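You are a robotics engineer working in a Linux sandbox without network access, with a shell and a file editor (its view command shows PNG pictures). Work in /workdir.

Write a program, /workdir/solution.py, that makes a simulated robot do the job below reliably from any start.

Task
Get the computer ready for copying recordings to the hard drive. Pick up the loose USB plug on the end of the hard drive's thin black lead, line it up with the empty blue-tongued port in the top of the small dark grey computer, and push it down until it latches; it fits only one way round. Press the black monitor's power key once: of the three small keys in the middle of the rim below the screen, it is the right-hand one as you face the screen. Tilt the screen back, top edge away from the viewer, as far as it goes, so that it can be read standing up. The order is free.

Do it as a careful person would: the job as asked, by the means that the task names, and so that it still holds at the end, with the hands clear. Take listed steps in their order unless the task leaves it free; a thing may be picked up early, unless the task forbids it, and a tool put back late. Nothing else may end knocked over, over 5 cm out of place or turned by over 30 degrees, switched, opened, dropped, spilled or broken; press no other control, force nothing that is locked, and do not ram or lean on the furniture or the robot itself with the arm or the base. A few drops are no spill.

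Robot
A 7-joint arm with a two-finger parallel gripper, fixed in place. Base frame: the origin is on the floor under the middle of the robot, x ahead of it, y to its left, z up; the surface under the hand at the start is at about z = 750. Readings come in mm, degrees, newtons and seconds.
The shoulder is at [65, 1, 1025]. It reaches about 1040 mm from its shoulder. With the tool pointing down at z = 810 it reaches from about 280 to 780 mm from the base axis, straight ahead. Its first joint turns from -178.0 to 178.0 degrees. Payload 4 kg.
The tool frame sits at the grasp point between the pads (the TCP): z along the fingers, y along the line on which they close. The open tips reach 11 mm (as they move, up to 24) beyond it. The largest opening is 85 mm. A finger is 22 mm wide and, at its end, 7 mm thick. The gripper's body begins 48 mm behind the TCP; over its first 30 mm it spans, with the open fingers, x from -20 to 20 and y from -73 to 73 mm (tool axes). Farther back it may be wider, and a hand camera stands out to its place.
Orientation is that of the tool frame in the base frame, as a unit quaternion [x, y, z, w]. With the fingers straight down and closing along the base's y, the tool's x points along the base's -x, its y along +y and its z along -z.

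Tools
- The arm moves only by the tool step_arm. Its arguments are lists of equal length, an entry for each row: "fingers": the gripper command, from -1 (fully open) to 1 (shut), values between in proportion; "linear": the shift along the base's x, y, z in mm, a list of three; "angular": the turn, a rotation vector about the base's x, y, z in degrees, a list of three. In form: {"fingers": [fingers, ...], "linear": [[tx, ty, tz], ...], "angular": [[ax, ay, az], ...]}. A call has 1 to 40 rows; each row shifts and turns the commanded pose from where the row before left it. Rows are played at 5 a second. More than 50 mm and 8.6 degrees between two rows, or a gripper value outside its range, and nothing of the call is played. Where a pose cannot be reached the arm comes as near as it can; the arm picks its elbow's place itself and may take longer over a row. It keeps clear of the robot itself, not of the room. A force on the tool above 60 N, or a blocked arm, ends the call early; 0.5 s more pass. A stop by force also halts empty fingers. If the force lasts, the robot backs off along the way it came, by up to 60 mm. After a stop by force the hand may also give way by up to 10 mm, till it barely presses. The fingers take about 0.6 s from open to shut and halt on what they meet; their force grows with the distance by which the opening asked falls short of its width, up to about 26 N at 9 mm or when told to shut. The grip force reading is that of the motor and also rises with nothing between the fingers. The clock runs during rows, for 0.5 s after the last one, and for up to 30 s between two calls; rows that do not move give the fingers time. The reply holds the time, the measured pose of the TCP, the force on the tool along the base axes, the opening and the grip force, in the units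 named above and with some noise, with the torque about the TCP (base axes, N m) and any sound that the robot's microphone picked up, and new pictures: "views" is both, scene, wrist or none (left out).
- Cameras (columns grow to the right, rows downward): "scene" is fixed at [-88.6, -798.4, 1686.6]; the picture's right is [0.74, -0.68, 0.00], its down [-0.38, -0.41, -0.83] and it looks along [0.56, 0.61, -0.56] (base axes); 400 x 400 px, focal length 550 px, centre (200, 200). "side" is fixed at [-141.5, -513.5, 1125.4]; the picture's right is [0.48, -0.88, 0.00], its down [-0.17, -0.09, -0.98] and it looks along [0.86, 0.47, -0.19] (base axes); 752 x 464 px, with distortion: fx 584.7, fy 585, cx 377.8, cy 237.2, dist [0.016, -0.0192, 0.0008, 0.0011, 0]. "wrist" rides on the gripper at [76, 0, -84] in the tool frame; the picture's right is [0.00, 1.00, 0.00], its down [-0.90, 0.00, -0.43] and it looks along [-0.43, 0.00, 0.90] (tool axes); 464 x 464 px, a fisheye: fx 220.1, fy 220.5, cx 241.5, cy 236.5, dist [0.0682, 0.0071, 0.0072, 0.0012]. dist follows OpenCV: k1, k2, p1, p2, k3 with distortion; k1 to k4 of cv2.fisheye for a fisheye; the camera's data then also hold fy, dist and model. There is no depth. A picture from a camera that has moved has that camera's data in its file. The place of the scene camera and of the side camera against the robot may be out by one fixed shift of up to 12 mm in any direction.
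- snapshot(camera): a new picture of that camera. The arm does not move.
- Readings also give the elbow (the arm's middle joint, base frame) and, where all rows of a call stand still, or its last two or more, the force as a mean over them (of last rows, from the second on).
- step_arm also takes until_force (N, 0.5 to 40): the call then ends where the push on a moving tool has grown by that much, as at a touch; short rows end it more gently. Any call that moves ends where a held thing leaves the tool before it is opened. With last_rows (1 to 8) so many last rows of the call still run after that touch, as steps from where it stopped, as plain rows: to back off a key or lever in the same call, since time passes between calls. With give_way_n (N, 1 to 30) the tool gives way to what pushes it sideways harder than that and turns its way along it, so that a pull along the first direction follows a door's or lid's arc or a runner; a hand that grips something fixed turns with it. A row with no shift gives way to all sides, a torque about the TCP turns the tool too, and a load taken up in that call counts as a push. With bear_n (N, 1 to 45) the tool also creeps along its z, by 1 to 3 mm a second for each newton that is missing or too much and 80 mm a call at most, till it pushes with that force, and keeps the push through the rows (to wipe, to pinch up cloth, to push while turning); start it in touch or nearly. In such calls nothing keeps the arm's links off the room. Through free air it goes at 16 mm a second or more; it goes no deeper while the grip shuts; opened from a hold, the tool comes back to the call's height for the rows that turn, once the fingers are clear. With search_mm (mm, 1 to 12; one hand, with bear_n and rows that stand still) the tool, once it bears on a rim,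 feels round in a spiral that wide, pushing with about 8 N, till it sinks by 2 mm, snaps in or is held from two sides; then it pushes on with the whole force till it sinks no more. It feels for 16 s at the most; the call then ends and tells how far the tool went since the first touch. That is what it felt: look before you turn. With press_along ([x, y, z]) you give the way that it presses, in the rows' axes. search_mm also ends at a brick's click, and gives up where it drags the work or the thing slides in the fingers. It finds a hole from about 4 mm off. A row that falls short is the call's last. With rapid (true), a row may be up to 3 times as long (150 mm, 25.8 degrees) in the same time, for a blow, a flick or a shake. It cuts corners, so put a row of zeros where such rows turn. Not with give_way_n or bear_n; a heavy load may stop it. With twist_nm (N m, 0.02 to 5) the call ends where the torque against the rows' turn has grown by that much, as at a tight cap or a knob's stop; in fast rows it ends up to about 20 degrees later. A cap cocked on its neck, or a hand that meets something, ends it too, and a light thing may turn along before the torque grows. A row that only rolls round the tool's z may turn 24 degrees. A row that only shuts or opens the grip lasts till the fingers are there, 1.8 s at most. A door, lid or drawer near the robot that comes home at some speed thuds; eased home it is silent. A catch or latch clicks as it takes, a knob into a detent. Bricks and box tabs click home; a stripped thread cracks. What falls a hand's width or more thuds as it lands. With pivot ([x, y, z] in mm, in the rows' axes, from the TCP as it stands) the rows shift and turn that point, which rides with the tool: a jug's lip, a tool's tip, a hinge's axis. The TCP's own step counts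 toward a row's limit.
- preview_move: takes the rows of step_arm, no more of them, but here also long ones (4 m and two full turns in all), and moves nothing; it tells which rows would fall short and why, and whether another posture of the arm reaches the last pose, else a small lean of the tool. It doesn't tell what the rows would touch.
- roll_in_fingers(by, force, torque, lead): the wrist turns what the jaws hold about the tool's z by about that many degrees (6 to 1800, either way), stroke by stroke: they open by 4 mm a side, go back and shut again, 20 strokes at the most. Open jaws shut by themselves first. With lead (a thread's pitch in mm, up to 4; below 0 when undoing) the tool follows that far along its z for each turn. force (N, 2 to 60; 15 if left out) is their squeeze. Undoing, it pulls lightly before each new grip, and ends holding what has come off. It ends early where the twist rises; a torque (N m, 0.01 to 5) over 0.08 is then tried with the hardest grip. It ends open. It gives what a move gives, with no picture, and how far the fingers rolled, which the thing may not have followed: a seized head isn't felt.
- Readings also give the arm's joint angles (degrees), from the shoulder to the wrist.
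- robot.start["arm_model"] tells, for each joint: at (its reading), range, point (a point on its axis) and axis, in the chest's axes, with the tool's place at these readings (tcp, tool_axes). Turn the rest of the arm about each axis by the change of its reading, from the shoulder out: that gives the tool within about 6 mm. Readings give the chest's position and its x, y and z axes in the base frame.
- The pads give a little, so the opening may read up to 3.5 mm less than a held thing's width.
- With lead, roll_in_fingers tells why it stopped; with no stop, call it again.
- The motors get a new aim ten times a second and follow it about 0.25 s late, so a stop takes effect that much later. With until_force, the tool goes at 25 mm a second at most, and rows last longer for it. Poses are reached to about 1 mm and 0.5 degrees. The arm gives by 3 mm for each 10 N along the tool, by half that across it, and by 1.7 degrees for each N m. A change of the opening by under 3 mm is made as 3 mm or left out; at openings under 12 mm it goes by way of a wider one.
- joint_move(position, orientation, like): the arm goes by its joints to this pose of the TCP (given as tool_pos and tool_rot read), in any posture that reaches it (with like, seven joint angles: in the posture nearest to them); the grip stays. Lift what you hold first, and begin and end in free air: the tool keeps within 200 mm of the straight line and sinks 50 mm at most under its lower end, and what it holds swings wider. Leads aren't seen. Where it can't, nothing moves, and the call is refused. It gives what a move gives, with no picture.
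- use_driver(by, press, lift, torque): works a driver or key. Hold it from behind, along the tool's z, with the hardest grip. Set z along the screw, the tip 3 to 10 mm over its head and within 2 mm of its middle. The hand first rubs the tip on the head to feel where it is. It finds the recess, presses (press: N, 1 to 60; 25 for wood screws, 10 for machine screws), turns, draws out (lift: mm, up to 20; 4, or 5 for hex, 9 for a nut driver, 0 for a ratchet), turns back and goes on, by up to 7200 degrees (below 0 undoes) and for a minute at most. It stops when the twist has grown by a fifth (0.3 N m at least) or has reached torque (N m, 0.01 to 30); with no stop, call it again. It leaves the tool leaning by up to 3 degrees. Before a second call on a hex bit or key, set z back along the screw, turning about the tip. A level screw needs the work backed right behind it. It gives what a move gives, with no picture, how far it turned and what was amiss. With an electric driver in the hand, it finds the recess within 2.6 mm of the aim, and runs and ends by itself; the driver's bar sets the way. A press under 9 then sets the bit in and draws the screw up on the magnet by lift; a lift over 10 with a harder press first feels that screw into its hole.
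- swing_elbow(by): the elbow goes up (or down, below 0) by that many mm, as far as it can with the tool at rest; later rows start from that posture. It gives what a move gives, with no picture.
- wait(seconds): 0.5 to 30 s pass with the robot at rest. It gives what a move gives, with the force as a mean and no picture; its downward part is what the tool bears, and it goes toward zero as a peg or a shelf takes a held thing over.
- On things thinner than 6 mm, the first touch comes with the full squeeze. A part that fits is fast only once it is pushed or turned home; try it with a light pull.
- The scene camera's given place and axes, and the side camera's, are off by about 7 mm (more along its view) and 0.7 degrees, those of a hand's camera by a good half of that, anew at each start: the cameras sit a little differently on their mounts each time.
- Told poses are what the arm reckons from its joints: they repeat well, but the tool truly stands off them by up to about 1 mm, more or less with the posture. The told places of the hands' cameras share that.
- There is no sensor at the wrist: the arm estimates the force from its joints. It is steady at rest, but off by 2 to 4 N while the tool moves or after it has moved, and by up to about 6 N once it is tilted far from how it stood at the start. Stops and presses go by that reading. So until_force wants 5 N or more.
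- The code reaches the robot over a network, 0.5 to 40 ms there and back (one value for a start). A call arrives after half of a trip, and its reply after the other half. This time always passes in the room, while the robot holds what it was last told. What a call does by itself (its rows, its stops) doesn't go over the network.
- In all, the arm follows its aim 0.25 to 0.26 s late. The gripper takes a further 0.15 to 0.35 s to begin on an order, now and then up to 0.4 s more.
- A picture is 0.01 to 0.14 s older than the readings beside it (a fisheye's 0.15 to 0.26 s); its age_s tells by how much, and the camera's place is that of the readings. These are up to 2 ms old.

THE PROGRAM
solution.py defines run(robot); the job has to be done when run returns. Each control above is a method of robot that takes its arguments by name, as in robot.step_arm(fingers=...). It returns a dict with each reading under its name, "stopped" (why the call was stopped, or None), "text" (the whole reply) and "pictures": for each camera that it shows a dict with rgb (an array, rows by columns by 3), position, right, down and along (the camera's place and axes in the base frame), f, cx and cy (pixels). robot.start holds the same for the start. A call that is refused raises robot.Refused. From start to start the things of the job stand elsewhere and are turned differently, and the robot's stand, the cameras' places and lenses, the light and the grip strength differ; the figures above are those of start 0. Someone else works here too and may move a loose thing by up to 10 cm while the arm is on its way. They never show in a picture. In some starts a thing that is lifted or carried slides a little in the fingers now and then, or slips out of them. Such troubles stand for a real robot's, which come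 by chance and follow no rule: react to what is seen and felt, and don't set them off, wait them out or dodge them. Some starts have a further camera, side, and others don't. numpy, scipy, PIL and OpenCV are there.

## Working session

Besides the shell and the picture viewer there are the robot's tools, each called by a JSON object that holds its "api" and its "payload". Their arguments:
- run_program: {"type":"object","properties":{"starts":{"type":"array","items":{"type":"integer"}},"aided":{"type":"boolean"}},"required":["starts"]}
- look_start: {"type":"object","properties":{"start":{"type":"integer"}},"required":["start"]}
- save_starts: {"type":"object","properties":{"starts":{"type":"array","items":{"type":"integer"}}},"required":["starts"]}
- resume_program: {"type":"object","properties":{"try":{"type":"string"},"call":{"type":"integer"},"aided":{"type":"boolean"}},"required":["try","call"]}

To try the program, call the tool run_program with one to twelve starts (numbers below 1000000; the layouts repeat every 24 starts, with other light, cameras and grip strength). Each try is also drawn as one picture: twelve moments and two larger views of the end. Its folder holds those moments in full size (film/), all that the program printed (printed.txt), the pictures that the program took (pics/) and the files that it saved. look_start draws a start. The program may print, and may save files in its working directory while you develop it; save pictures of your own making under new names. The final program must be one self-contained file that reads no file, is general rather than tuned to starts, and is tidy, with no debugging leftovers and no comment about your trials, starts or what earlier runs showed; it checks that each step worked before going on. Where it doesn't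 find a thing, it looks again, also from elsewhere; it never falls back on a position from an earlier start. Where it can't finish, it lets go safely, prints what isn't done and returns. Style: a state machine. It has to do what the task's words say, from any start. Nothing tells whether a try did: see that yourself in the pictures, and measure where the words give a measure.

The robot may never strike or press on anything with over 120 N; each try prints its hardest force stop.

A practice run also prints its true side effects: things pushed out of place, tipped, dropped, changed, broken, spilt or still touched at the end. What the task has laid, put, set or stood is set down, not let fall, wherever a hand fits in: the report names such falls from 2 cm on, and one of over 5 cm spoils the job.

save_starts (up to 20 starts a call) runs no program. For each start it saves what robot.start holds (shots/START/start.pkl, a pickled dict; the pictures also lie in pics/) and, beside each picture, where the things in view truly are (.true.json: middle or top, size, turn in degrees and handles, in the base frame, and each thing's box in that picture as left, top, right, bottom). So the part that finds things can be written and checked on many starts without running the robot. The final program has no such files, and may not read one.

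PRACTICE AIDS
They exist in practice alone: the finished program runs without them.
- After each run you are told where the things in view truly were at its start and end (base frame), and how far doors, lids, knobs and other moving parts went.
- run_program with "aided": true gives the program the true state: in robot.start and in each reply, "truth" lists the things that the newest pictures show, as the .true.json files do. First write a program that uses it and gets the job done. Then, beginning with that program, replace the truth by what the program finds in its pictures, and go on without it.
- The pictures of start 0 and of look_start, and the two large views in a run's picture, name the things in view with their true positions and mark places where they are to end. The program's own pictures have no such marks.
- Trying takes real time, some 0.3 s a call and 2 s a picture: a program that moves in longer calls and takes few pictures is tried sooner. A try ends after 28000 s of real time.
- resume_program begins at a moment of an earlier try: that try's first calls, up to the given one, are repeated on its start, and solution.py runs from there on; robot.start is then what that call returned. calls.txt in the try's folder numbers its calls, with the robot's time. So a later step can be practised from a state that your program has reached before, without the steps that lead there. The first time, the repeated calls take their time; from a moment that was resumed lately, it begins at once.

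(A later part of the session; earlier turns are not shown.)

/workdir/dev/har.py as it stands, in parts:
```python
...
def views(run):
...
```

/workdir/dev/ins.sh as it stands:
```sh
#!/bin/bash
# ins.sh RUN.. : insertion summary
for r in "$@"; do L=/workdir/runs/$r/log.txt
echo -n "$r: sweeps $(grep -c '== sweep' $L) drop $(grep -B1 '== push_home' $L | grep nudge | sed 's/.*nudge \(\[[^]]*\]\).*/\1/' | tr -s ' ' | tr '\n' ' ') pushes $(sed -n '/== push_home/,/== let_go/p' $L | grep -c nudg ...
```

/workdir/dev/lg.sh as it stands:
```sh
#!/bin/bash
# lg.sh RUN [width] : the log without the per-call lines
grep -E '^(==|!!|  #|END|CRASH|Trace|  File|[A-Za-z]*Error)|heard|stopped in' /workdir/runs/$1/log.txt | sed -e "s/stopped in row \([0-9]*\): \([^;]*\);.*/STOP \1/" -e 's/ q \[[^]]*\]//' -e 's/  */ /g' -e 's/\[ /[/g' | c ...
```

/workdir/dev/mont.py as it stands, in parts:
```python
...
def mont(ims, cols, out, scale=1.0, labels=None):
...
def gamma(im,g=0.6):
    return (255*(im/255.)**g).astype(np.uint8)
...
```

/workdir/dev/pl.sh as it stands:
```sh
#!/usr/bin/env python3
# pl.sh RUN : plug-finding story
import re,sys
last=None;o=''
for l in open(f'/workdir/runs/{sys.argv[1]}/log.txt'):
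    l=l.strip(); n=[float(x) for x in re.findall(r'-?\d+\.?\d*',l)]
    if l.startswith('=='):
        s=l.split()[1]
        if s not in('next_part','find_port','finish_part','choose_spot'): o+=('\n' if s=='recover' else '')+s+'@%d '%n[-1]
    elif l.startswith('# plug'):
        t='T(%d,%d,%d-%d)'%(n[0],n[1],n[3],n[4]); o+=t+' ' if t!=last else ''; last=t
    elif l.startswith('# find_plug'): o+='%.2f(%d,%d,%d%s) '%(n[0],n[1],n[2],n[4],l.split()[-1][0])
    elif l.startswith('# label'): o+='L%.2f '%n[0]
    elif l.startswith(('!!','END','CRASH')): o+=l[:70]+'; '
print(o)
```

{"api": "run_program", "payload": {"starts": [30,31,32,35,37,38,40,43,44,45,46,53], "aided": true}}

```text
start 30: the program ran to its end; ended at 291 s after 163 calls; force stops 0; side effects: none; picture: runs/050_start30/film.png
truly, at the start (base frame, mm): hard drive plug middle [442.0, -209.0, 757.0], turned 33.0 degrees; small computer middle [901.0, 42.0, 815.0], turned -174.0 degrees; monitor power key middle [621.0, -398.0, 820.0], slid to -0.0 (shut 0.0, open 1.0); monitor screen middle [636.0, -384.0, 962.0], turned to 0.1 degrees (shut -15.0, open 4.0)
truly, at the end (base frame, mm): hard drive plug middle [918.0, 114.0, 891.0], turned -174.0 degrees; small computer middle [901.0, 42.0, 815.0], turned -174.0 degrees; monitor power key middle [602.0, -410.0, 836.0], slid to -0.0 (shut 0.0, open 1.0); monitor screen middle [648.0, -377.0, 968.0], turned to -15.0 degrees (shut -15.0, open 4.0)
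truly, parts that move: monitor power key slides from 0 (shut) to 1 (open) mm: -0 at the start, -0 to -0 on the way, -0 at the end; monitor screen turns from -15 (shut) to 4 (open) degrees: 0.1 at the start, -15 to 0.3 on the way, -15 at the end; computer power button slides from 0 (shut) to 2 (open) mm: -0 at the start, -0 to -0 on the way, -0 at the end; capo lever turns from 0 (shut) to -24 (open) degrees: 0 at the start, 0 to 0 on the way, 0 at the end; spruce ukulele g string tuning peg turns from 0 (shut) to 360 (open) degrees: -0 at the start, -0 to -0 on the way, -0 at the end; spruce ukulele e string tuning peg turns from 0 (shut) to 360 (open) degrees: 0 at the start, 0 to 0 on the way, 0 at the end; tuner display turns from -150 (shut) to 150 (open) degrees: -0 at the start, -0 to -0 on the way, -0 at the end; monitor dimmer key slides from 0 (shut) to 1 (open) mm: -0 at the start, -0 to -0 on the way, -0 at the end
END []

start 31: the program ran to its end; ended at 301 s after 168 calls; force stops 0; side effects: none; picture: runs/050_start31/film.png
truly, at the start (base frame, mm): hard drive plug middle [442.0, -159.0, 757.0], turned 33.0 degrees; small computer middle [850.0, 46.0, 815.0], turned 180.0 degrees; monitor screen middle [636.0, -334.0, 962.0], turned to 0.0 degrees (shut -15.0, open 4.0); hard drive lead middle [540.0, -27.0, 753.0]
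truly, at the end (base frame, mm): hard drive plug middle [875.0, 115.0, 891.0], turned 179.0 degrees; small computer middle [850.0, 46.0, 815.0], turned 180.0 degrees; monitor power key middle [602.0, -360.0, 836.0], slid to -0.0 (shut 0.0, open 1.0); monitor screen middle [648.0, -327.0, 968.0], turned to -15.0 degrees (shut -15.0, open 4.0)
truly, parts that move: monitor screen turns from -15 (shut) to 4 (open) degrees: 0 at the start, -15 to 0.2 on the way, -15 at the end; tuner display turns from -150 (shut) to 150 (open) degrees: -0 at the start, -0 to -0 on the way, -0 at the end; computer power button slides from 0 (shut) to 2 (open) mm: -0 at the start, -0 to -0 on the way, -0 at the end; capo lever turns from 0 (shut) to -24 (open) degrees: 0 at the start, 0 to 0 on the way, 0 at the end; spruce ukulele c string tuning peg turns from 0 (shut) to 360 (open) degrees: -0 at the start, -0 to -0 on the way, -0 at the end; spruce ukulele g string tuning peg turns from 0 (shut) to 360 (open) degrees: -0 at the start, -0 to -0 on the way, -0 at the end; pliers handle turns from 0 (shut) to 62 (open) degrees: -0 at the start, -0 to -0 on the way, -0 at the end; mahogany ukulele c string tuning peg turns from 0 (shut) to 360 (open) degrees: -0 at the start, -0 to -0 on the way, -0 at the end
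END []

start 32: the program ran to its end; ended at 314 s after 169 calls; force stops 0; side effects: none; picture: runs/050_start32/film.png
truly, at the start (base frame, mm): hard drive plug middle [442.0, -159.0, 757.0], turned 33.0 degrees; small computer middle [893.0, 99.0, 815.0], turned -175.0 degrees; monitor power key middle [621.0, -348.0, 820.0], slid to -0.0 (shut 0.0, open 1.0); monitor screen middle [636.0, -334.0, 962.0], turned to 0.0 degrees (shut -15.0, open 4.0); hard drive lead middle [540.0, -27.0, 753.0]
truly, at the end (base frame, mm): hard drive plug middle [911.0, 171.0, 891.0], turned -175.0 degrees; small computer middle [893.0, 99.0, 815.0], turned -175.0 degrees; monitor power key middle [602.0, -360.0, 836.0], slid to -0.0 (shut 0.0, open 1.0); monitor screen middle [648.0, -327.0, 968.0], turned to -15.0 degrees (shut -15.0, open 4.0)
truly, parts that move: monitor power key slides from 0 (shut) to 1 (open) mm: -0 at the start, -0 to -0 on the way, -0 at the end; monitor screen turns from -15 (shut) to 4 (open) degrees: 0 at the start, -15 to 0.1 on the way, -15 at the end; tuner display turns from -150 (shut) to 150 (open) degrees: -0 at the start, -0 to -0 on the way, -0 at the end; computer power button slides from 0 (shut) to 2 (open) mm: -0 at the start, -0 to -0 on the way, -0 at the end; capo lever turns from 0 (shut) to -24 (open) degrees: 0 at the start, 0 to 0 on the way, 0 at the end; pliers handle turns from 0 (shut) to 62 (open) degrees: -0 at the start, -0 to -0 on the way, -0 at the end; monitor brighter key slides from 0 (shut) to 1 (open) mm: -0 at the start, -0 to -0 on the way, -0 at the end; mahogany ukulele c string tuning peg turns from 0 (shut) to 360 (open) degrees: -0 at the start, -0 to -0 on the way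, -0 at the end
END []

start 35: the program ran to its end; ended at 300 s after 171 calls; force stops 0; side effects: none; picture: runs/050_start35/film.png
truly, at the start (base frame, mm): hard drive plug middle [442.0, -159.0, 757.0], turned 33.0 degrees; small computer middle [888.0, 133.0, 815.0], turned -176.0 degrees; monitor power key middle [621.0, -348.0, 820.0], slid to -0.0 (shut 0.0, open 1.0); monitor screen middle [636.0, -334.0, 962.0], turned to 0.1 degrees (shut -15.0, open 4.0)
truly, at the end (base frame, mm): hard drive plug middle [908.0, 204.0, 891.0], turned -175.0 degrees; small computer middle [888.0, 133.0, 815.0], turned -176.0 degrees; monitor power key middle [602.0, -360.0, 836.0], slid to -0.0 (shut 0.0, open 1.0); monitor screen middle [648.0, -328.0, 968.0], turned to -15.0 degrees (shut -15.0, open 4.0)
truly, parts that move: monitor power key slides from 0 (shut) to 1 (open) mm: -0 at the start, -0 to -0 on the way, -0 at the end; monitor screen turns from -15 (shut) to 4 (open) degrees: 0.1 at the start, -15 to 0.3 on the way, -15 at the end; monitor dimmer key slides from 0 (shut) to 1 (open) mm: -0 at the start, -0 to -0 on the way, -0 at the end; monitor brighter key slides from 0 (shut) to 1 (open) mm: -0 at the start, -0 to -0 on the way, -0 at the end; tuner display turns from -150 (shut) to 150 (open) degrees: -0 at the start, -0 to -0 on the way, -0 at the end; computer power button slides from 0 (shut) to 2 (open) mm: -0 at the start, -0 to -0 on the way, -0 at the end; capo lever turns from 0 (shut) to -24 (open) degrees: 0 at the start, 0 to 0 on the way, 0 at the end; spruce ukulele g string tuning peg turns from 0 (shut) to 360 (open) degrees: -0 at the start, -0 to -0 on the way, -0 at the end
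END []

start 37: the program ran to its end; ended at 289 s after 160 calls; force stops 0; side effects: none; picture: runs/050_start37/film.png
truly, at the start (base frame, mm): hard drive plug middle [442.0, -159.0, 757.0], turned 33.0 degrees; small computer middle [923.0, 131.0, 815.0], turned -173.0 degrees; monitor power key middle [621.0, -348.0, 820.0], slid to -0.0 (shut 0.0, open 1.0); monitor screen middle [636.0, -334.0, 962.0], turned to 0.0 degrees (shut -15.0, open 4.0)
truly, at the end (base frame, mm): hard drive plug middle [939.0, 203.0, 891.0], turned -173.0 degrees; small computer middle [923.0, 131.0, 815.0], turned -173.0 degrees; monitor power key middle [602.0, -360.0, 836.0], slid to -0.0 (shut 0.0, open 1.0); monitor screen middle [648.0, -327.0, 968.0], turned to -15.0 degrees (shut -15.0, open 4.0)
truly, parts that move: monitor power key slides from 0 (shut) to 1 (open) mm: -0 at the start, -0 to -0 on the way, -0 at the end; monitor screen turns from -15 (shut) to 4 (open) degrees: 0 at the start, -15 to 0.3 on the way, -15 at the end; tuner display turns from -150 (shut) to 150 (open) degrees: -0 at the start, -0 to -0 on the way, -0 at the end; computer power button slides from 0 (shut) to 2 (open) mm: -0 at the start, -0 to -0 on the way, -0 at the end; capo lever turns from 0 (shut) to -24 (open) degrees: 0 at the start, 0 to 0 on the way, 0 at the end; spruce ukulele e string tuning peg turns from 0 (shut) to 360 (open) degrees: 0 at the start, 0 to 0 on the way, 0 at the end; spruce ukulele a string tuning peg turns from 0 (shut) to 360 (open) degrees: 0 at the start, 0 to 0 on the way, 0 at the end; monitor dimmer key slides from 0 (shut) to 1 (open) mm: -0 at the start, -0 to -0 on the way, -0 at the end
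END []

start 38: the program ran to its end; ended at 288 s after 165 calls; force stops 0; side effects: none; picture: runs/050_start38/film.png
truly, at the start (base frame, mm): hard drive plug middle [442.0, -209.0, 757.0], turned 33.0 degrees; small computer middle [893.0, 60.0, 815.0], turned -177.0 degrees; monitor power key middle [621.0, -398.0, 820.0], slid to -0.0 (shut 0.0, open 1.0); monitor screen middle [636.0, -384.0, 962.0], turned to 0.0 degrees (shut -15.0, open 4.0); hard drive lead middle [540.0, -77.0, 753.0]
truly, at the end (base frame, mm): hard drive plug middle [913.0, 131.0, 891.0], turned -176.0 degrees; small computer middle [893.0, 60.0, 815.0], turned -176.0 degrees; monitor power key middle [602.0, -411.0, 836.0], slid to -0.0 (shut 0.0, open 1.0); monitor screen middle [649.0, -378.0, 968.0], turned to -15.0 degrees (shut -15.0, open 4.0)
truly, parts that move: monitor power key slides from 0 (shut) to 1 (open) mm: -0 at the start, -0 to -0 on the way, -0 at the end; monitor screen turns from -15 (shut) to 4 (open) degrees: 0 at the start, -15 to 0.2 on the way, -15 at the end; tuner display turns from -150 (shut) to 150 (open) degrees: -0 at the start, -0 to -0 on the way, -0 at the end; computer power button slides from 0 (shut) to 2 (open) mm: -0 at the start, -0 to -0 on the way, -0 at the end; capo lever turns from 0 (shut) to -24 (open) degrees: 0 at the start, 0 to 0 on the way, 0 at the end; spruce ukulele c string tuning peg turns from 0 (shut) to 360 (open) degrees: -0 at the start, -0 to -0 on the way, -0 at the end; spruce ukulele g string tuning peg turns from 0 (shut) to 360 (open) degrees: -0 at the start, -0 to -0 on the way, -0 at the end; spruce ukulele e string tuning peg turns from 0 (shut) to 360 (open) degrees: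 0 at the start, 0 to 0 on the way, 0 at the end
END []

start 40: the program ran to its end; ended at 312 s after 170 calls; force stops 0; side effects: none; picture: runs/050_start40/film.png
truly, at the start (base frame, mm): hard drive plug middle [442.0, -159.0, 757.0], turned 33.0 degrees; small computer middle [896.0, 78.0, 815.0], turned -103.0 degrees; monitor power key middle [621.0, -348.0, 820.0], slid to -0.0 (shut 0.0, open 1.0); monitor screen middle [636.0, -334.0, 962.0], turned to 0.0 degrees (shut -15.0, open 4.0)
truly, at the end (base frame, mm): hard drive plug middle [834.0, 118.0, 891.0], turned -103.0 degrees; small computer middle [896.0, 78.0, 815.0], turned -103.0 degrees; monitor power key middle [602.0, -360.0, 836.0], slid to -0.0 (shut 0.0, open 1.0); monitor screen middle [648.0, -328.0, 968.0], turned to -15.0 degrees (shut -15.0, open 4.0)
truly, parts that move: monitor power key slides from 0 (shut) to 1 (open) mm: -0 at the start, -0 to -0 on the way, -0 at the end; monitor screen turns from -15 (shut) to 4 (open) degrees: 0 at the start, -15 to 0.3 on the way, -15 at the end; computer power button slides from 0 (shut) to 2 (open) mm: -0 at the start, -0 to -0 on the way, -0 at the end; capo lever turns from 0 (shut) to -24 (open) degrees: 0 at the start, 0 to 0 on the way, 0 at the end; spruce ukulele c string tuning peg turns from 0 (shut) to 360 (open) degrees: -0 at the start, -0 to -0 on the way, -0 at the end; spruce ukulele e string tuning peg turns from 0 (shut) to 360 (open) degrees: 0 at the start, 0 to 0 on the way, 0 at the end; monitor dimmer key slides from 0 (shut) to 1 (open) mm: -0 at the start, -0 to -0 on the way, -0 at the end; tuner display turns from -150 (shut) to 150 (open) degrees: -0 at the start, -0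 to -0 on the way, -0 at the end
END []

start 43: the program ran to its end; ended at 293 s after 165 calls; force stops 0; side effects: none; picture: runs/050_start43/film.png
truly, at the start (base frame, mm): hard drive plug middle [442.0, -159.0, 757.0], turned 33.0 degrees; small computer middle [917.0, 131.0, 815.0], turned 172.0 degrees; monitor power key middle [621.0, -348.0, 820.0], slid to -0.0 (shut 0.0, open 1.0); monitor screen middle [636.0, -334.0, 962.0], turned to 0.0 degrees (shut -15.0, open 4.0); tuner display middle [516.0, -295.0, 800.0], turned to -0.0 degrees (shut -150.0, open 150.0); monitor dimmer key middle [599.0, -312.0, 820.0], slid to -0.0 (shut 0.0, open 1.0); hard drive lead middle [540.0, -27.0, 753.0]; pliers handle middle [433.0, -278.0, 758.0], turned to -0.0 degrees (shut 0.0, open 62.0); clip tuner middle [513.0, -304.0, 774.0], turned -26.0 degrees; monitor brighter key middle [610.0, -330.0, 820.0], slid to -0.0 (shut 0.0, open 1.0); mahogany ukulele c string tuning peg middle [460.0, -318.0, 768.0], turned to -0.0 degrees (shut 0.0, open 360.0); side cutting pliers middle [352.0, -279.0, 757.0], turned -90.0 degrees; medium white string offcut middle [422.0, -297.0, 752.0]; mahogany ukulele g string tuning peg middle [445.0, -349.0, 776.0], turned to -0.0 degrees (shut 0.0, open 360.0); monitor middle [660.0, -320.0, 844.0], turned -59.0 degrees; mahogany ukulele e string tuning peg middle [536.0, -355.0, 767.0], turned to -0.0 degrees (shut 0.0, open 360.0)
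truly, at the end (base frame, mm): hard drive plug middle [951.0, 197.0, 891.0], turned 172.0 degrees; small computer middle [917.0, 131.0, 815.0], turned 172.0 degrees; monitor power key middle [602.0, -360.0, 836.0], slid to -0.0 (shut 0.0, open 1.0); monitor screen middle [648.0, -328.0, 968.0], turned to -15.0 degrees (shut -15.0, open 4.0)
truly, parts that move: monitor power key slides from 0 (shut) to 1 (open) mm: -0 at the start, -0 to -0 on the way, -0 at the end; monitor screen turns from -15 (shut) to 4 (open) degrees: 0 at the start, -15 to 0.3 on the way, -15 at the end; tuner display turns from -150 (shut) to 150 (open) degrees: -0 at the start, -0 to -0 on the way, -0 at the end; monitor dimmer key slides from 0 (shut) to 1 (open) mm: -0 at the start, -0 to -0 on the way, -0 at the end; pliers handle turns from 0 (shut) to 62 (open) degrees: -0 at the start, -0 to -0 on the way, -0 at the end; monitor brighter key slides from 0 (shut) to 1 (open) mm: -0 at the start, -0 to -0 on the way, -0 at the end; mahogany ukulele c string tuning peg turns from 0 (shut) to 360 (open) degrees: -0 at the start, -0 to -0 on the way, -0 at the end; mahogany ukulele g string tuning peg turns from 0 (shut) to 360 (open) degrees: -0 at the start, -0 to -0 on the way, -0 at the end
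END []

start 44: the program ran to its end; ended at 1213 s after 552 calls; force stops 0; side effects: capo was pushed out of place; picture: runs/050_start44/film.png
truly, at the start (base frame, mm): hard drive plug middle [442.0, -159.0, 757.0], turned 33.0 degrees; small computer middle [916.0, 160.0, 815.0], turned -165.0 degrees; monitor screen middle [636.0, -334.0, 962.0], turned to 0.0 degrees (shut -15.0, open 4.0); side cutting pliers middle [353.0, -279.0, 757.0], turned -90.0 degrees; torn plain string sleeve middle [298.0, -419.0, 752.0], its own corners [[246.0, -384.0, 752.0], [258.0, -467.0, 752.0], [340.0, -471.0, 752.0], [343.0, -364.0, 752.0]], 100% lying open; felt pick middle [251.0, -479.0, 754.0], turned -90.0 degrees; opened string packet middle [366.0, -414.0, 755.0], turned -52.0 degrees; peach-dot string sleeve middle [338.0, -448.0, 752.0], its own corners [[284.0, -407.0, 752.0], [299.0, -504.0, 752.0], [394.0, -490.0, 752.0], [377.0, -390.0, 752.0]], 100% lying open; mahogany ukulele g string tuning peg middle [445.0, -348.0, 776.0], turned to -0.0 degrees (shut 0.0, open 360.0); long old black string middle [349.0, -465.0, 757.0]; mahogany ukulele g string middle [366.0, -566.0, 818.0], slid to 0.0 (shut 0.0, open 3.0); pliers handle middle [433.0, -278.0, 758.0], turned to -0.0 degrees (shut 0.0, open 62.0); nail clipper lever middle [437.0, -393.0, 768.0], turned to -0.0 degrees (shut 0.0, open 28.0); mahogany ukulele c string middle [376.0, -571.0, 818.0], slid to 0.0 (shut 0.0, open 3.0); mahogany ukulele c string tuning peg middle [460.0, -318.0, 768.0], turned to -0.0 degrees (shut 0.0, open 360.0)
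truly, at the end (base frame, mm): hard drive plug middle [473.0, 240.0, 754.0], turned 141.0 degrees; small computer middle [916.0, 160.0, 815.0], turned -165.0 degrees; monitor screen middle [649.0, -327.0, 968.0], turned to -15.0 degrees (shut -15.0, open 4.0)
truly, parts that move: monitor screen turns from -15 (shut) to 4 (open) degrees: 0 at the start, -15 to 0.3 on the way, -15 at the end; mahogany ukulele g string tuning peg turns from 0 (shut) to 360 (open) degrees: -0 at the start, -0 to -0 on the way, -0 at the end; mahogany ukulele g string slides from 0 (shut) to 3 (open) mm: 0 at the start, 0 to 0 on the way, 0 at the end; pliers handle turns from 0 (shut) to 62 (open) degrees: -0 at the start, -0 to -0 on the way, -0 at the end; nail clipper lever turns from 0 (shut) to 28 (open) degrees: -0 at the start, -0 to -0 on the way, -0 at the end; mahogany ukulele c string slides from 0 (shut) to 3 (open) mm: 0 at the start, 0 to 0 on the way, 0 at the end; mahogany ukulele c string tuning peg turns from 0 (shut) to 360 (open) degrees: -0 at the start, -0 to -0 on the way, -0 at the end; tuner display turns from -150 (shut) to 150 (open) degrees: -0 at the start, -0 to -0 on the way, -0 at the end
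touch_top the plug has shifted in the fingers
seek_plug the plug is not in sight
seek_plug the plug is not in sight
shift_plug the plug is not where it was seen
seek_plug the plug is not in sight
seek_plug the plug is not in sight
seek_plug the plug is not in sight
seek_plug the plug is not in sight
press_key the lamp has not changed
END ['the plug is not latched in its port']

start 45: the program ran to its end; ended at 442 s after 255 calls; force stops 0; side effects: none; picture: runs/050_start45/film.png
truly, at the start (base frame, mm): hard drive plug middle [442.0, -209.0, 757.0], turned 33.0 degrees; small computer middle [905.0, 158.0, 815.0], turned -95.0 degrees; monitor screen middle [636.0, -384.0, 962.0], turned to 0.0 degrees (shut -15.0, open 4.0)
truly, at the end (base frame, mm): hard drive plug middle [837.0, 188.0, 891.0], turned -95.0 degrees; small computer middle [905.0, 158.0, 815.0], turned -95.0 degrees; monitor screen middle [651.0, -376.0, 968.0], turned to -15.0 degrees (shut -15.0, open 4.0)
truly, parts that move: monitor screen turns from -15 (shut) to 4 (open) degrees: 0 at the start, -15 to 0.3 on the way, -15 at the end; computer power button slides from 0 (shut) to 2 (open) mm: -0 at the start, -0 to -0 on the way, -0 at the end; capo lever turns from 0 (shut) to -24 (open) degrees: 0 at the start, 0 to 0 on the way, 0 at the end; pliers handle turns from 0 (shut) to 62 (open) degrees: -0 at the start, -0 to -0 on the way, -0 at the end; tuner display turns from -150 (shut) to 150 (open) degrees: -0 at the start, -0 to -0 on the way, -0 at the end; mahogany ukulele c string tuning peg turns from 0 (shut) to 360 (open) degrees: -0 at the start, -0 to -0 on the way, -0 at the end; mahogany ukulele g string tuning peg turns from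 0 (shut) to 360 (open) degrees: -0 at the start, -0 to -0 on the way, -0 at the end; mahogany ukulele e string tuning peg turns from 0 (shut) to 360 (open) degrees: -0 at the start, -0 to -0 on the way, -0 at the end
push_screen the screen's stop was not felt
push_screen the screen's stop was not felt
push_screen the screen's stop was not felt
END ['the screen is not tilted back']

start 46: the program ran to its end; ended at 317 s after 171 calls; force stops 0; side effects: none; picture: runs/050_start46/film.png
truly, at the start (base frame, mm): hard drive plug middle [442.0, -159.0, 757.0], turned 33.0 degrees; small computer middle [775.0, 121.0, 815.0], turned -88.0 degrees; monitor screen middle [636.0, -334.0, 962.0], turned to 0.0 degrees (shut -15.0, open 4.0); side cutting pliers middle [353.0, -279.0, 757.0], turned -90.0 degrees; mahogany ukulele g string tuning peg middle [445.0, -348.0, 776.0], turned to -0.0 degrees (shut 0.0, open 360.0); torn plain string sleeve middle [298.0, -419.0, 752.0], its own corners [[246.0, -384.0, 752.0], [258.0, -467.0, 752.0], [340.0, -471.0, 752.0], [343.0, -364.0, 752.0]], 100% lying open; thin old black string middle [337.0, -438.0, 757.0]; opened string packet middle [366.0, -414.0, 755.0], turned -52.0 degrees; long white string offcut middle [283.0, -443.0, 755.0]; nail clipper lever middle [437.0, -393.0, 768.0], turned to -0.0 degrees (shut 0.0, open 28.0); mahogany ukulele g string middle [366.0, -566.0, 818.0], slid to 0.0 (shut 0.0, open 3.0); peach-dot string sleeve middle [338.0, -448.0, 752.0], its own corners [[284.0, -407.0, 752.0], [299.0, -504.0, 752.0], [394.0, -490.0, 752.0], [377.0, -390.0, 752.0]], 100% lying open; mahogany ukulele c string tuning peg middle [460.0, -318.0, 768.0], turned to -0.0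 degrees (shut 0.0, open 360.0); tuner display middle [516.0, -295.0, 800.0], turned to -0.0 degrees (shut -150.0, open 150.0); long old black string middle [349.0, -465.0, 757.0]; mahogany ukulele c string middle [376.0, -571.0, 818.0], slid to 0.0 (shut 0.0, open 3.0)
truly, at the end (base frame, mm): hard drive plug middle [704.0, 143.0, 891.0], turned -87.0 degrees; small computer middle [775.0, 121.0, 815.0], turned -88.0 degrees; monitor screen middle [649.0, -327.0, 968.0], turned to -15.0 degrees (shut -15.0, open 4.0)
truly, parts that move: monitor screen turns from -15 (shut) to 4 (open) degrees: 0 at the start, -15 to 0.4 on the way, -15 at the end; mahogany ukulele g string tuning peg turns from 0 (shut) to 360 (open) degrees: -0 at the start, -0 to -0 on the way, -0 at the end; nail clipper lever turns from 0 (shut) to 28 (open) degrees: -0 at the start, -0 to -0 on the way, -0 at the end; mahogany ukulele g string slides from 0 (shut) to 3 (open) mm: 0 at the start, 0 to 0 on the way, 0 at the end; mahogany ukulele c string tuning peg turns from 0 (shut) to 360 (open) degrees: -0 at the start, -0 to -0 on the way, -0 at the end; tuner display turns from -150 (shut) to 150 (open) degrees: -0 at the start, -0 to -0 on the way, -0 at the end; mahogany ukulele c string slides from 0 (shut) to 3 (open) mm: 0 at the start, 0 to 0 on the way, 0 at the end; computer power button slides from 0 (shut) to 2 (open) mm: -0 at the start, -0 to -0 on the way, -0 at the end
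END []

start 53: the program ran to its end; ended at 286 s after 162 calls; force stops 0; side effects: none; picture: runs/050_start53/film.png
truly, at the start (base frame, mm): hard drive plug middle [442.0, -209.0, 757.0], turned 33.0 degrees; small computer middle [851.0, 60.0, 815.0], turned 178.0 degrees; monitor screen middle [636.0, -384.0, 962.0], turned to 0.0 degrees (shut -15.0, open 4.0); side cutting pliers middle [352.0, -329.0, 757.0], turned -90.0 degrees
truly, at the end (base frame, mm): hard drive plug middle [878.0, 129.0, 891.0], turned 178.0 degrees; small computer middle [851.0, 60.0, 815.0], turned 178.0 degrees; monitor screen middle [648.0, -377.0, 968.0], turned to -15.0 degrees (shut -15.0, open 4.0)
truly, parts that move: monitor screen turns from -15 (shut) to 4 (open) degrees: 0 at the start, -15 to 0.3 on the way, -15 at the end; computer power button slides from 0 (shut) to 2 (open) mm: -0 at the start, -0 to -0 on the way, -0 at the end; capo lever turns from 0 (shut) to -24 (open) degrees: 0 at the start, 0 to 0 on the way, 0 at the end; spruce ukulele c string tuning peg turns from 0 (shut) to 360 (open) degrees: -0 at the start, -0 to -0 on the way, -0 at the end; spruce ukulele g string tuning peg turns from 0 (shut) to 360 (open) degrees: -0 at the start, -0 to -0 on the way, -0 at the end; pliers handle turns from 0 (shut) to 62 (open) degrees: -0 at the start, -0 to -0 on the way, -0 at the end; tuner display turns from -150 (shut) to 150 (open) degrees: -0 at the start, -0 to -0 on the way, -0 at the end; mahogany ukulele c string tuning peg turns from 0 (shut) to 360 (open) degrees: -0 at the start, -0 to -0 on the way, -0 at the end
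END []
```

```bash
cd /workdir; dev/ins.sh $(ls runs | grep ^050); dev/lg.sh 050_start44 | sed -n '/== check_lie/,/== seek_plug/p' | cut -c1-130 | head -50; grep '# tilt' runs/050_start45/log.txt | awk '{printf "%.1f:%.1f ",$3,$4}' | cut -c1-900
```

```text
050_start30: sweeps 1 drop [ 0.4 -0.2 -1.4]  pushes 11 last [ 0.8 -0.9 -13. ] [-1. -0.2 15.6]  L 0.15  port 0.78 heard: click'  
050_start31: sweeps 1 drop [ 1.4 0.4 -2.8]  pushes 11 last [ 2.2 0.1 -12.2] [ 0.1 -0.3 15.8]  L 0.19  port 0.74 heard: click'  
050_start32: sweeps 1 drop [-1.3 0.2 -1.2]  pushes 12 last [ -0.3 -0.1 -10.5] [-0.3 0.4 16.9]  L 0.23  port 0.82 heard: click'  
050_start35: sweeps 1 drop [-0.8 -0.5 -2.3]  pushes 12 last [ 0.2 -0.4 -11.7] [ 0.4 -0.7 17.6]  L 0.37 0.2  port 0.76 heard: click'  
050_start37: sweeps 1 drop [ 0.4 0. -1.1]  pushes 12 last [ 0.9 0.2 -10.1] [-1. -0.1 15.6]  L 0.19  port 0.75 heard: click'  
050_start38: sweeps 1 drop [-0.6 -0.1 -3.4]  pushes 11 last [ -0.2 0.3 -12.4] [-1. -0. 17.]  L 0.19  port 0.8 heard: click'  
050_start40: sweeps 1 drop [ 1.8 0.4 -2. ]  pushes 10 last [ 1.7 0.8 -11.2] [-0.2 0.1 16.3]  L 0.31 0.19  port 0.74 heard: click'  
050_start43: sweeps 1 drop [-1.1 -0.9 -2.1]  pushes 11 last [ -0.7 -0.5 -11.7] [-0.3 -0.8 13.1]  L 0.2  port 0.74 heard: click'  
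050_start44: sweeps 0 drop  pushes 0 last  L 0.4 0.2 0.03 0.04 -0.04 0.05 0.01 0.04 0.04 0.02 0.03 -0.06 0.05  port 0.72 heard: click, click' heard: click'  !! touch_top the plug has shifted in the fingers !! seek_plug the plug is not in sight !! seek_plug the plug is not in sight !! shift_plug the plug is not where it was seen !! seek_plug the plug is not in sight !! seek_plug the plug is not in sight !! seek_plug the plug is not in sight !! seek_plug the plug is not in sight !! press_key the lamp has not changed 
050_start45: sweeps 1 drop [ 2.8 0.2 -2.6]  pushes 19 last [ 3.1 -0. -12.3] [-0.2 0.2 23.3] -2.0 L 0.4 0.19  port 0.74 heard: click'  !! push_screen the screen's stop was not felt !! push_screen the screen's stop was not felt !! push_screen the screen's stop was not felt 
050_start46: sweeps 1 drop [-0.5 -0. -1.8]  pushes 8 last [ -0.1 1. -11.3] [ 0.8 -0.3 14.1]  L 0.17  port 0.74 heard: click'  
050_start53: sweeps 1 drop [ 0.3 0.1 -4.1]  pushes 11 last [ 1.1 0.1 -13.1] [-0.5 -0.5 16.2]  L 0.19  port 0.75 heard: click'  
== check_lie call 34
== shift_plug call 34
 # plug [442.0, -159.0, 757.0] [750.0, 765.0] in tool [-4.3 0.8 71.6]
 # find_plug 1.93 [442.6 -158.3 750. ] 184 edge
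 # plug [459.0, 243.0, 758.0] [750.0, 765.0] in tool [-21.1 0.5 112. ]
 # find_plug 1.63 [458.9 242.8 750. ] 100 edge
== check_lie call 53
 # plug [459.0, 243.0, 758.0] [750.0, 765.0] in tool [101.7 34.4 162.5]
 # label_shows 0.2
== view_plug call 56
 # plug [459.0, 243.0, 758.0] [750.0, 765.0] in tool [76.1 0. 77.3]
 # find_plug 1.94 [458.2 244.2 750. ] 100 edge
== grip_faces call 59
== bring_plug call 63
 # plug [794.0, 138.0, 1014.0] [990.0, 1039.0] in tool [-2. -0. 22.9]
 # find_port 0.72 [922.3 233.6 880. ] 196.0
== touch_top call 69
 # nudge [10.2 -0.7 -0.9] [0.8 -2.8 3.7] 
!! touch_top the plug has shifted in the fingers
== recover call 71
== next_part call 86
== find_port call 86
== seek_plug call 86
== check_lie call 236
== shift_plug call 236
 # plug [470.0, 246.0, 756.0] [750.0, 763.0] in tool [-228.3 8.3 -46.6]
 # find_plug 1.39 [723.4 262.8 750. ] 182 edge
248 step_ 555.3 [455.0, 249.4, 783.7] F [2.6, -0.8, 2.7] o 9.5 29.6 STOP 7
 # plug [473.0, 240.0, 754.0] [750.0, 759.0] in tool [-15.4 -7.6 124.5]
 # find_plug 1.12 [517.4 240.1 750. ] 48 edge
!! shift_plug the plug is not where it was seen
== recover call 253
== next_part call 257
== find_port call 257
== seek_plug call 257
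-14.7:0.5 -8.4:0.6 -2.7:0.4 -0.9:5.6 2.2:8.8 8.4:9.4 14.3:9.6 20.6:8.9 26.4:8.7 32.8:8.1 38.6:7.3 44.2:3.5 44.5:5.7 45.8:6.7 47.8:7.0 50.1:7.1 52.2:7.7 53.3:9.5 53.8:10.0 55.7:10.3 57.8:10.0 60.4:10.3 -14.2:0.3 -8.9:0.7 -2.4:0.4 3.5:0.8 9.3:-0.3 15.4:0.5 21.0:-0.7 27.0:0.4 32.9:0.5 39.0:-0.2 40.8:-0.1 43.3:-0.1 45.4:-0.3 47.5:0.3 49.5:0.3 51.8:0.1 53.5:0.7 53.6:2.8 53.8:7.0 54.1:9.4 55.4:9.3 57.0:9.2 60.0:10.0 -13.8:0.5 -8.1:0.1 -2.6:-0.1 3.9:0.2 9.4:-0.3 15.2:-1.1 21.4:-0.6 27.7:-1.0 33.5:-0.9 39.4:-1.5 41.1:-1.3 43.9:-1.5 46.0:-1.8 47.7:-1.3 50.4:-1.1 52.4:-1.1 54.0:-0.7 54.8:2.2 55.0:5.0 55.1:7.6 56.0:9.0 56.6:9.7 59.4:9.5 61.4:9.6 
```

```bash
cd /workdir && grep -A14 '== touch_top' runs/050_start44/log.txt | cut -c1-330 | head -22; grep -h -A2 '== touch_top' runs/050_start{30,31,37,43,45}/log.txt | grep STOP -i | cut -c1-250; for r in $(ls runs | grep -E '^0(43|49|50)'); do echo -n "${r:4} "; grep '# tilt' runs/$r/log.txt | head -24 | awk '$3>43{printf "%.1f:%.1f ",$3,$4}'; echo; done
```

```text
== touch_top call 69
70 step_ 147.4 [910.6, 230.4, 928.9] F [-0.8, -0.2, 3.4] o 8.1 29.6 q [15, 58, 0, 73, 4, -19, -3]   
71 step_ 154.0 [911.0, 230.3, 913.3] F [0.7, -2.7, 7.1] o 8.1 29.8 q [15, 59, 0, 73, 4, -21, -3]   
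  # nudge [10.2 -0.7 -0.9] [ 0.8 -2.8  3.7] 
!! touch_top the plug has shifted in the fingers
== recover call 71
72 step_ 155.7 [911.5, 230.2, 942.1] F [0.3, 0.0, 0.8] o 8.1 29.8 q [14, 57, 0, 72, 4, -17, -3]   
73 joint 158.0 [778.0, 135.5, 1030.4] F [1.3, -0.6, 1.6] o 8.1 30.2 q [10, 32, 0, 86, 3, 14, -3]   
74 step_ 158.7 [778.3, 135.7, 1029.9] F [1.5, -1.7, 2.5] o 8.1 30.1 q [12, 32, 1, 86, 3, 15, -4]   
75 step_ 162.5 [492.4, 85.4, 909.6] F [1.2, 0.4, 0.3] o 8.1 30.2 q [9, 26, -2, 99, 1, 54, -2]   
76 step_ 166.2 [460.5, 232.2, 858.5] F [1.8, -1.8, 2.6] o 8.1 30.0 q [20, 33, 6, 105, -36, 47, -68]   
77 step_ 167.7 [460.8, 232.5, 798.0] F [1.2, -1.0, 0.8] o 8.1 30.3 q [18, 40, 3, 108, -41, 39, -62]   
78 step_ 169.6 [461.2, 233.1, 778.9] F [2.0, -1.1, 3.3] o 8.1 29.7 q [17, 42, 2, 108, -42, 36, -60]   
79 step_ 171.5 [461.2, 233.1, 778.9] F [1.0, 0.5, 2.1] o 24.1 0.1 q [17, 42, 2, 108, -42, 35, -59]   
80 step_ 173.1 [464.3, 213.4, 830.5] F [0.3, -0.9, 0.5] o 24.1 0.0 q [17, 35, 5, 107, -38, 43, -63]   
66 step_ 147.9 [906.2, 113.0, 911.6] F [2.0, -3.1, 0.1] o 8.0 24.3 q [9, 57, 1, 80, -5, -26, 3] stopped in row 29: the force on the tool changed by as much as was asked; the commanded pose now lies on the row's line, as far along as the tool got ["st
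65 step_ 150.2 [863.4, 115.5, 912.7] F [-0.4, -1.8, 0.9] o 8.0 36.0 q [14, 53, 2, 89, -22, -32, 13] stopped in row 26: the force on the tool changed by as much as was asked; the commanded pose now lies on the row's line, as far along as the tool got 
66 step_ 149.2 [929.6, 202.3, 915.1] F [1.2, -0.8, 4.1] o 7.9 26.5 q [16, 60, 2, 70, -20, -19, 15] stopped in row 25: the force on the tool changed by as much as was asked; the commanded pose now lies on the row's line, as far along as the tool got [
69 step_ 150.9 [941.8, 200.7, 913.5] F [1.2, -0.3, 0.4] o 8.0 24.7 q [23, 65, 2, 59, -74, -28, 58] stopped in row 28: the force on the tool changed by as much as was asked; the commanded pose now lies on the row's line, as far along as the tool got [
79 step_ 173.1 [826.2, 189.9, 910.1] F [1.4, 1.2, -0.4] o 15.1 38.7 q [27, 66, 2, 91, -34, -70, 10] stopped in row 27: the force on the tool changed by as much as was asked; the commanded pose now lies on the row's line, as far along as the tool got 
start1 44.6:8.5 46.3:7.2 48.3:6.0 50.5:6.2 50.8:10.5 51.9:11.3 
start17 44.5:7.8 46.7:6.8 48.5:6.7 50.6:8.2 50.7:11.2 
start18 43.7:6.3 46.1:6.3 47.0:6.6 49.3:6.6 51.5:5.8 53.2:7.8 53.4:10.5 
start20 43.7:7.5 45.7:7.3 48.0:8.1 49.9:7.0 50.0:10.6 
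start22 44.1:7.7 46.3:7.2 48.6:7.9 50.0:7.8 50.2:12.0 
start23 44.2:7.2 47.2:7.1 49.8:7.1 50.6:9.0 50.9:10.6 
start5 43.1:8.8 45.0:8.6 47.5:9.8 49.1:8.8 50.5:9.4 50.8:11.2 52.4:13.5 
start9 43.8:8.6 46.5:7.8 48.4:8.0 50.2:8.3 50.6:10.2 52.1:11.3 
start28 43.8:8.0 46.6:7.6 48.3:7.3 50.0:8.6 50.2:12.2 
start39 43.7:6.9 46.1:5.3 48.3:5.9 50.6:6.9 50.7:9.8 52.5:10.7 
start30 43.8:6.5 46.4:6.3 48.5:6.2 50.2:6.5 50.3:8.3 51.0:11.7 
start31 43.7:6.8 46.1:7.0 48.2:6.5 50.4:6.6 50.6:9.7 51.0:10.3 
start32 44.2:8.6 46.1:8.0 48.3:7.7 50.4:8.6 50.5:10.1 52.1:12.3 
start35 47.6:2.0 48.0:4.7 49.4:5.9 51.0:5.9 53.2:5.5 53.4:9.4 
start37 43.9:7.8 46.2:7.8 49.0:7.3 50.7:8.0 51.0:11.0 
start38 43.4:7.5 45.9:7.0 47.8:6.7 50.0:6.5 50.4:9.3 50.6:9.7 52.6:10.7 
start40 44.2:4.5 46.4:4.5 48.3:4.9 50.2:6.0 50.4:9.2 
start43 44.3:7.0 46.3:7.4 47.8:7.5 49.9:8.6 50.0:10.1 51.1:11.5 
start44 44.5:7.4 46.8:7.3 49.0:7.1 50.4:7.9 50.6:10.3 52.7:11.6 
start45 44.2:3.5 44.5:5.7 45.8:6.7 47.8:7.0 50.1:7.1 52.2:7.7 53.3:9.5 53.8:10.0 55.7:10.3 57.8:10.0 60.4:10.3 
start46 44.3:5.1 46.2:7.1 48.5:8.0 49.9:7.5 50.5:8.6 52.7:9.7 54.0:9.7 56.6:12.1 
start53 44.1:4.8 44.4:7.0 45.7:8.1 47.3:7.8 49.6:7.6 52.0:8.1 53.0:8.3 53.7:11.6 
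```

```bash
cd /workdir && dev/pl.sh 050_start44 | cut -c1-520 | head -4; dev/pl.sh 050_start44 | sed -n 4p | tail -c 400; python3 - <<'E'
import sys; sys.path.insert(0,'dev')
from har import *; from mont import *
V=views('050_start44')
print(' '.join(f'{i}:{v.tag[:5]}' for i,v in enumerate(V[:20])))
I=[9,13,15,16]
mont([gamma(V[i].rgb[...,::-1],.7) for i in I],2,'view/a.png',1.2,[f'{i} {V[i].tag}' for i in I])
E
```

```text
survey@0 T(442,-159,750-765) seek_plug@18 1.73(441,-157,182e) 1.69(441,-158,184e) L0.40 check_lie@34 shift_plug@34 1.93(442,-158,184e) T(459,243,750-765) 1.63(458,242,100e) check_lie@53 L0.20 view_plug@56 1.94(458,244,100e) grip_faces@59 bring_plug@63 T(794,138,990-1039) touch_top@69 !! touch_top the plug has shifted in the fingers; 
recover@71 seek_plug@86 T(470,246,750-763) 1.55(470,245,58f) 1.62(471,246,58f) L0.03 1.52(471,246,58f) 0.90(555,329,118f) 0.81(557,329,116f) 1.02(687,57,222e) 0.99(552,360,96f) 1.51(726,235,204e) 1.50(722,261,182e) L0.04 1.48(722,255,182e) 1.23(750,302,84e) 1.26(755,307,82e) L-0.04 1.08(751,309,80e) 1.17(717,262,190e) 1.50(721,262,182e) L0.05 1.54(722,256,182e) 0.82(643,356,78e) 1.12(756,-8,224e) 0.94(496,-339,220f) 0.75(838,203,46e) 0.96(464,-358,160f) 1.17(480,-318,162f) 0.73(500,-322,212e) 1.16(452,-263,64e) 0.9
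recover@142 seek_plug@146 1.43(471,246,56f) 1.52(471,246,58f) L0.01 1.53(471,246,58f) 1.00(605,313,12e) 0.72(556,329,116f) 1.08(688,57,222e) 1.19(723,241,202e) 1.44(721,261,182e) L0.04 1.50(722,257,182e) 0.96(554,361,104f) 1.27(749,305,82e) 1.14(755,307,82e) 1.24(620,391,340f) 0.88(618,367,6f) 1.31(717,263,192e) 1.42(721,262,182e) L0.04 1.47(722,257,182e) 0.76(567,379,206f) 0.87(655,214,10e) 1.10(406,-257,148e) 0.78(840,199,60e) 0.97(464,-358,158f) 1.12(479,-318,162f) 1.59(652,-322,320e) 1.05(530,-367,52f) 1.08(305
recover@202 seek_plug@206 1.38(470,246,56f) 1.52(471,246,58f) L0.02 1.51(471,246,58f) 0.90(556,329,116f) 0.76(556,330,118f) 1.13(686,55,224e) 1.11(721,245,218e) 1.38(725,235,204e) 1.47(722,261,182e) L0.03 1.40(722,256,182e) 1.30(749,304,82e) 1.28(755,307,82e) L-0.06 1.02(750,309,82e) 1.33(716,259,182e) 1.52(721,262,182e) L0.05 1.55(722,256,182e) check_lie@236 shift_plug@236 1.39(723,262,182e) T(473,240,750-759) 1.12(517,240,48e) !! shift_plug the plug is not where it was seen; 
f) 0.90(556,329,116f) 0.76(556,330,118f) 1.13(686,55,224e) 1.11(721,245,218e) 1.38(725,235,204e) 1.47(722,261,182e) L0.03 1.40(722,256,182e) 1.30(749,304,82e) 1.28(755,307,82e) L-0.06 1.02(750,309,82e) 1.33(716,259,182e) 1.52(721,262,182e) L0.05 1.55(722,256,182e) check_lie@236 shift_plug@236 1.39(723,262,182e) T(473,240,750-759) 1.12(517,240,48e) !! shift_plug the plug is not where it was seen; 
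0:surve 1:surve 2:surve 3:surve 4:find_ 5:find_ 6:seek_ 7:seek_ 8:seek_ 9:choos 10:shift 11:shift 12:check 13:view_ 14:bring 15:seek_ 16:seek_ 17:seek_ 18:seek_ 19:seek_
```

View /workdir/view/a.png

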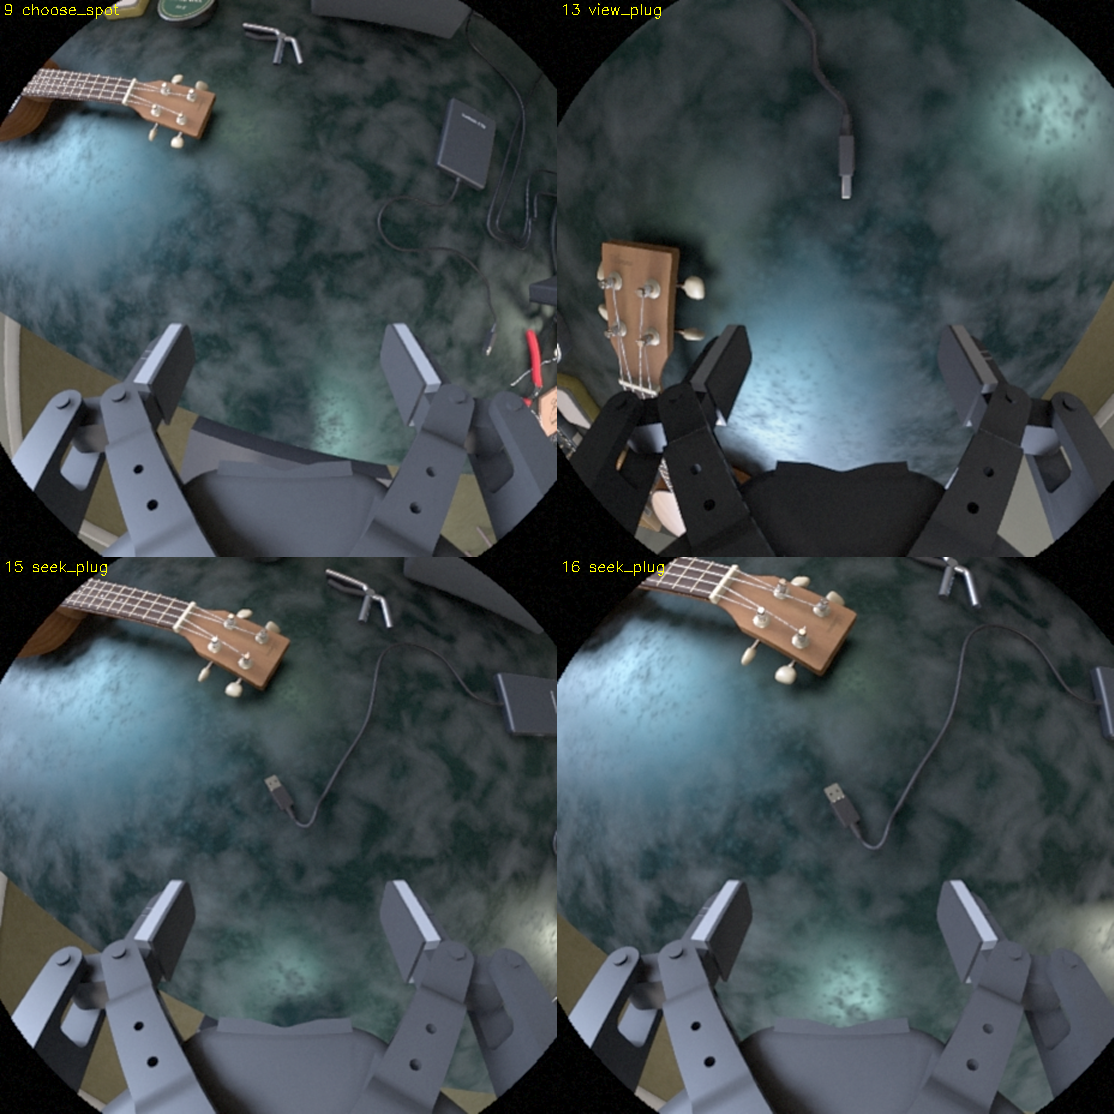

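```bash
cd /workdir && for r in $(ls runs | grep -E '^0(40|43|49|50)'); do echo -n "${r} "; sed -n '/== bring_plug/,/== touch_top/p' runs/$r/log.txt | grep '# plug' | head -1 | sed 's/.*in tool//' | tr -s ' ' | tr '\n' ' '; sed -n '/== shift_plug/,/== view_plug/p' runs/$r/log.txt | grep '# plug' | head -2 | awk '{printf "%s%s ",$3,$4}'; echo; done | paste - -; grep -A12 '== feel_rim' runs/050_start44/log.txt | grep -c rim; dev/lg.sh 050_start44 | sed -n '/== find_key/,/== push_screen/p' | grep -v -E 'plug|find_top' | awk '/# rim/{printf "%.1f:%.1f ",$3,$4;next}{print}' | cut -c1-200
```

```text
040_start0  [-3.7 -0.3 22.3] [442.0,-159.0, [482.0,192.0, 	040_start10  [-2.7 0.1 22.8] [442.0,-159.0, [481.0,193.0, 
040_start12  [-6.4 0.2 20. ] [236.0,-460.0, [380.0,-227.0, 	040_start3  [-7.4 -0.5 20.5] [442.0,-159.0, [454.0,154.0, 
043_start1  [-1. -0.4 23. ] [442.0,-159.0, [420.0,138.0, 	043_start17  [-7.4 -0.1 20.3] [442.0,-159.0, [419.0,137.0, 
043_start18  [-7. 0.5 20.3] [442.0,41.0, [393.0,327.0, 	043_start20 
043_start22  [-8.4 -0.1 20.2] [442.0,-159.0, [461.0,241.0, 	043_start23  [-8.9 2. 20.6] [200.0,-495.0, [493.0,-175.0, 
043_start5  [-1.7 -0.1 22.6] [442.0,-209.0, [501.0,135.0, 	043_start9  [-7.3 1. 19.1] [442.0,-159.0, [454.0,154.0, 
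049_start28  [-2. -0.1 24.2] [442.0,-159.0, [450.0,157.0, 	049_start39  [-6.5 -0.2 20.1] [442.0,-159.0, [479.0,195.0, 
050_start30  [-1.1 -1. 22.1] [442.0,-209.0, [498.0,142.0, 	050_start31  [-1.6 0. 21.8] [442.0,-159.0, [480.0,195.0, 
050_start32  [-2.9 0.4 23.6] [442.0,-159.0, [415.0,144.0, 	050_start35  [-2.6 0.8 21.6] [442.0,-159.0, [479.0,195.0, 
050_start37  [-3.8 0.4 22.6] [442.0,-159.0, [451.0,156.0, 	050_start38  [-2.5 0.7 21.5] [442.0,-209.0, [498.0,138.0, 
050_start40  [-7.3 2.3 20.8] [442.0,-159.0, [481.0,196.0, 	050_start43  [-2.3 0.7 22.6] [442.0,-159.0, [479.0,195.0, 
050_start44  [-2. -0. 22.9] [442.0,-159.0, [459.0,243.0, 	050_start45  [-6.5 0.8 20.7] [442.0,-209.0, [498.0,139.0, 
050_start46  [-6.6 0.2 20. ] [442.0,-159.0, [479.0,193.0, 	050_start53  [-1. -0.7 21.6] [442.0,-209.0, [496.0,143.0, 
12
== find_key call 454
 # find_lamp [621.8 -346.4 825. ]
== feel_rim call 463
-8.7:-0.6 -7.1:-0.8 -5.8:0.6 -5.0:0.8 -3.6:-0.3 -3.6:-0.3 -2.1:-0.5 -1.6:0.2 -0.4:0.4 1.0:1.7 1.1:3.0 == press_key call 477
480 step_ 1090.5 [588.2, -370.0, 823.0] F [1.4, 1.2, 3.0] o 0.0 22.3 ['heard: click, click'] 
 # find_lamp [621.5 -346.6 825. ]
!! press_key the lamp has not changed
== recover call 483
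== next_part call 487
== find_key call 487
 # find_lamp [621.7 -346.6 825. ]
== feel_rim call 499
-8.5:-0.4 -7.2:-0.2 -5.6:-0.9 -5.0:-0.9 -4.0:-1.7 -3.1:-1.0 -1.8:0.1 -1.0:-0.3 0.2:0.6 1.3:1.6 1.4:3.3 == press_key call 513
516 step_ 1153.5 [587.7, -369.0, 823.0] F [1.7, -0.2, 1.9] o 0.0 24.2 ['heard: click'] 
 # find_lamp None
== finish_part call 522
== next_part call 522
== push_screen call 522
```

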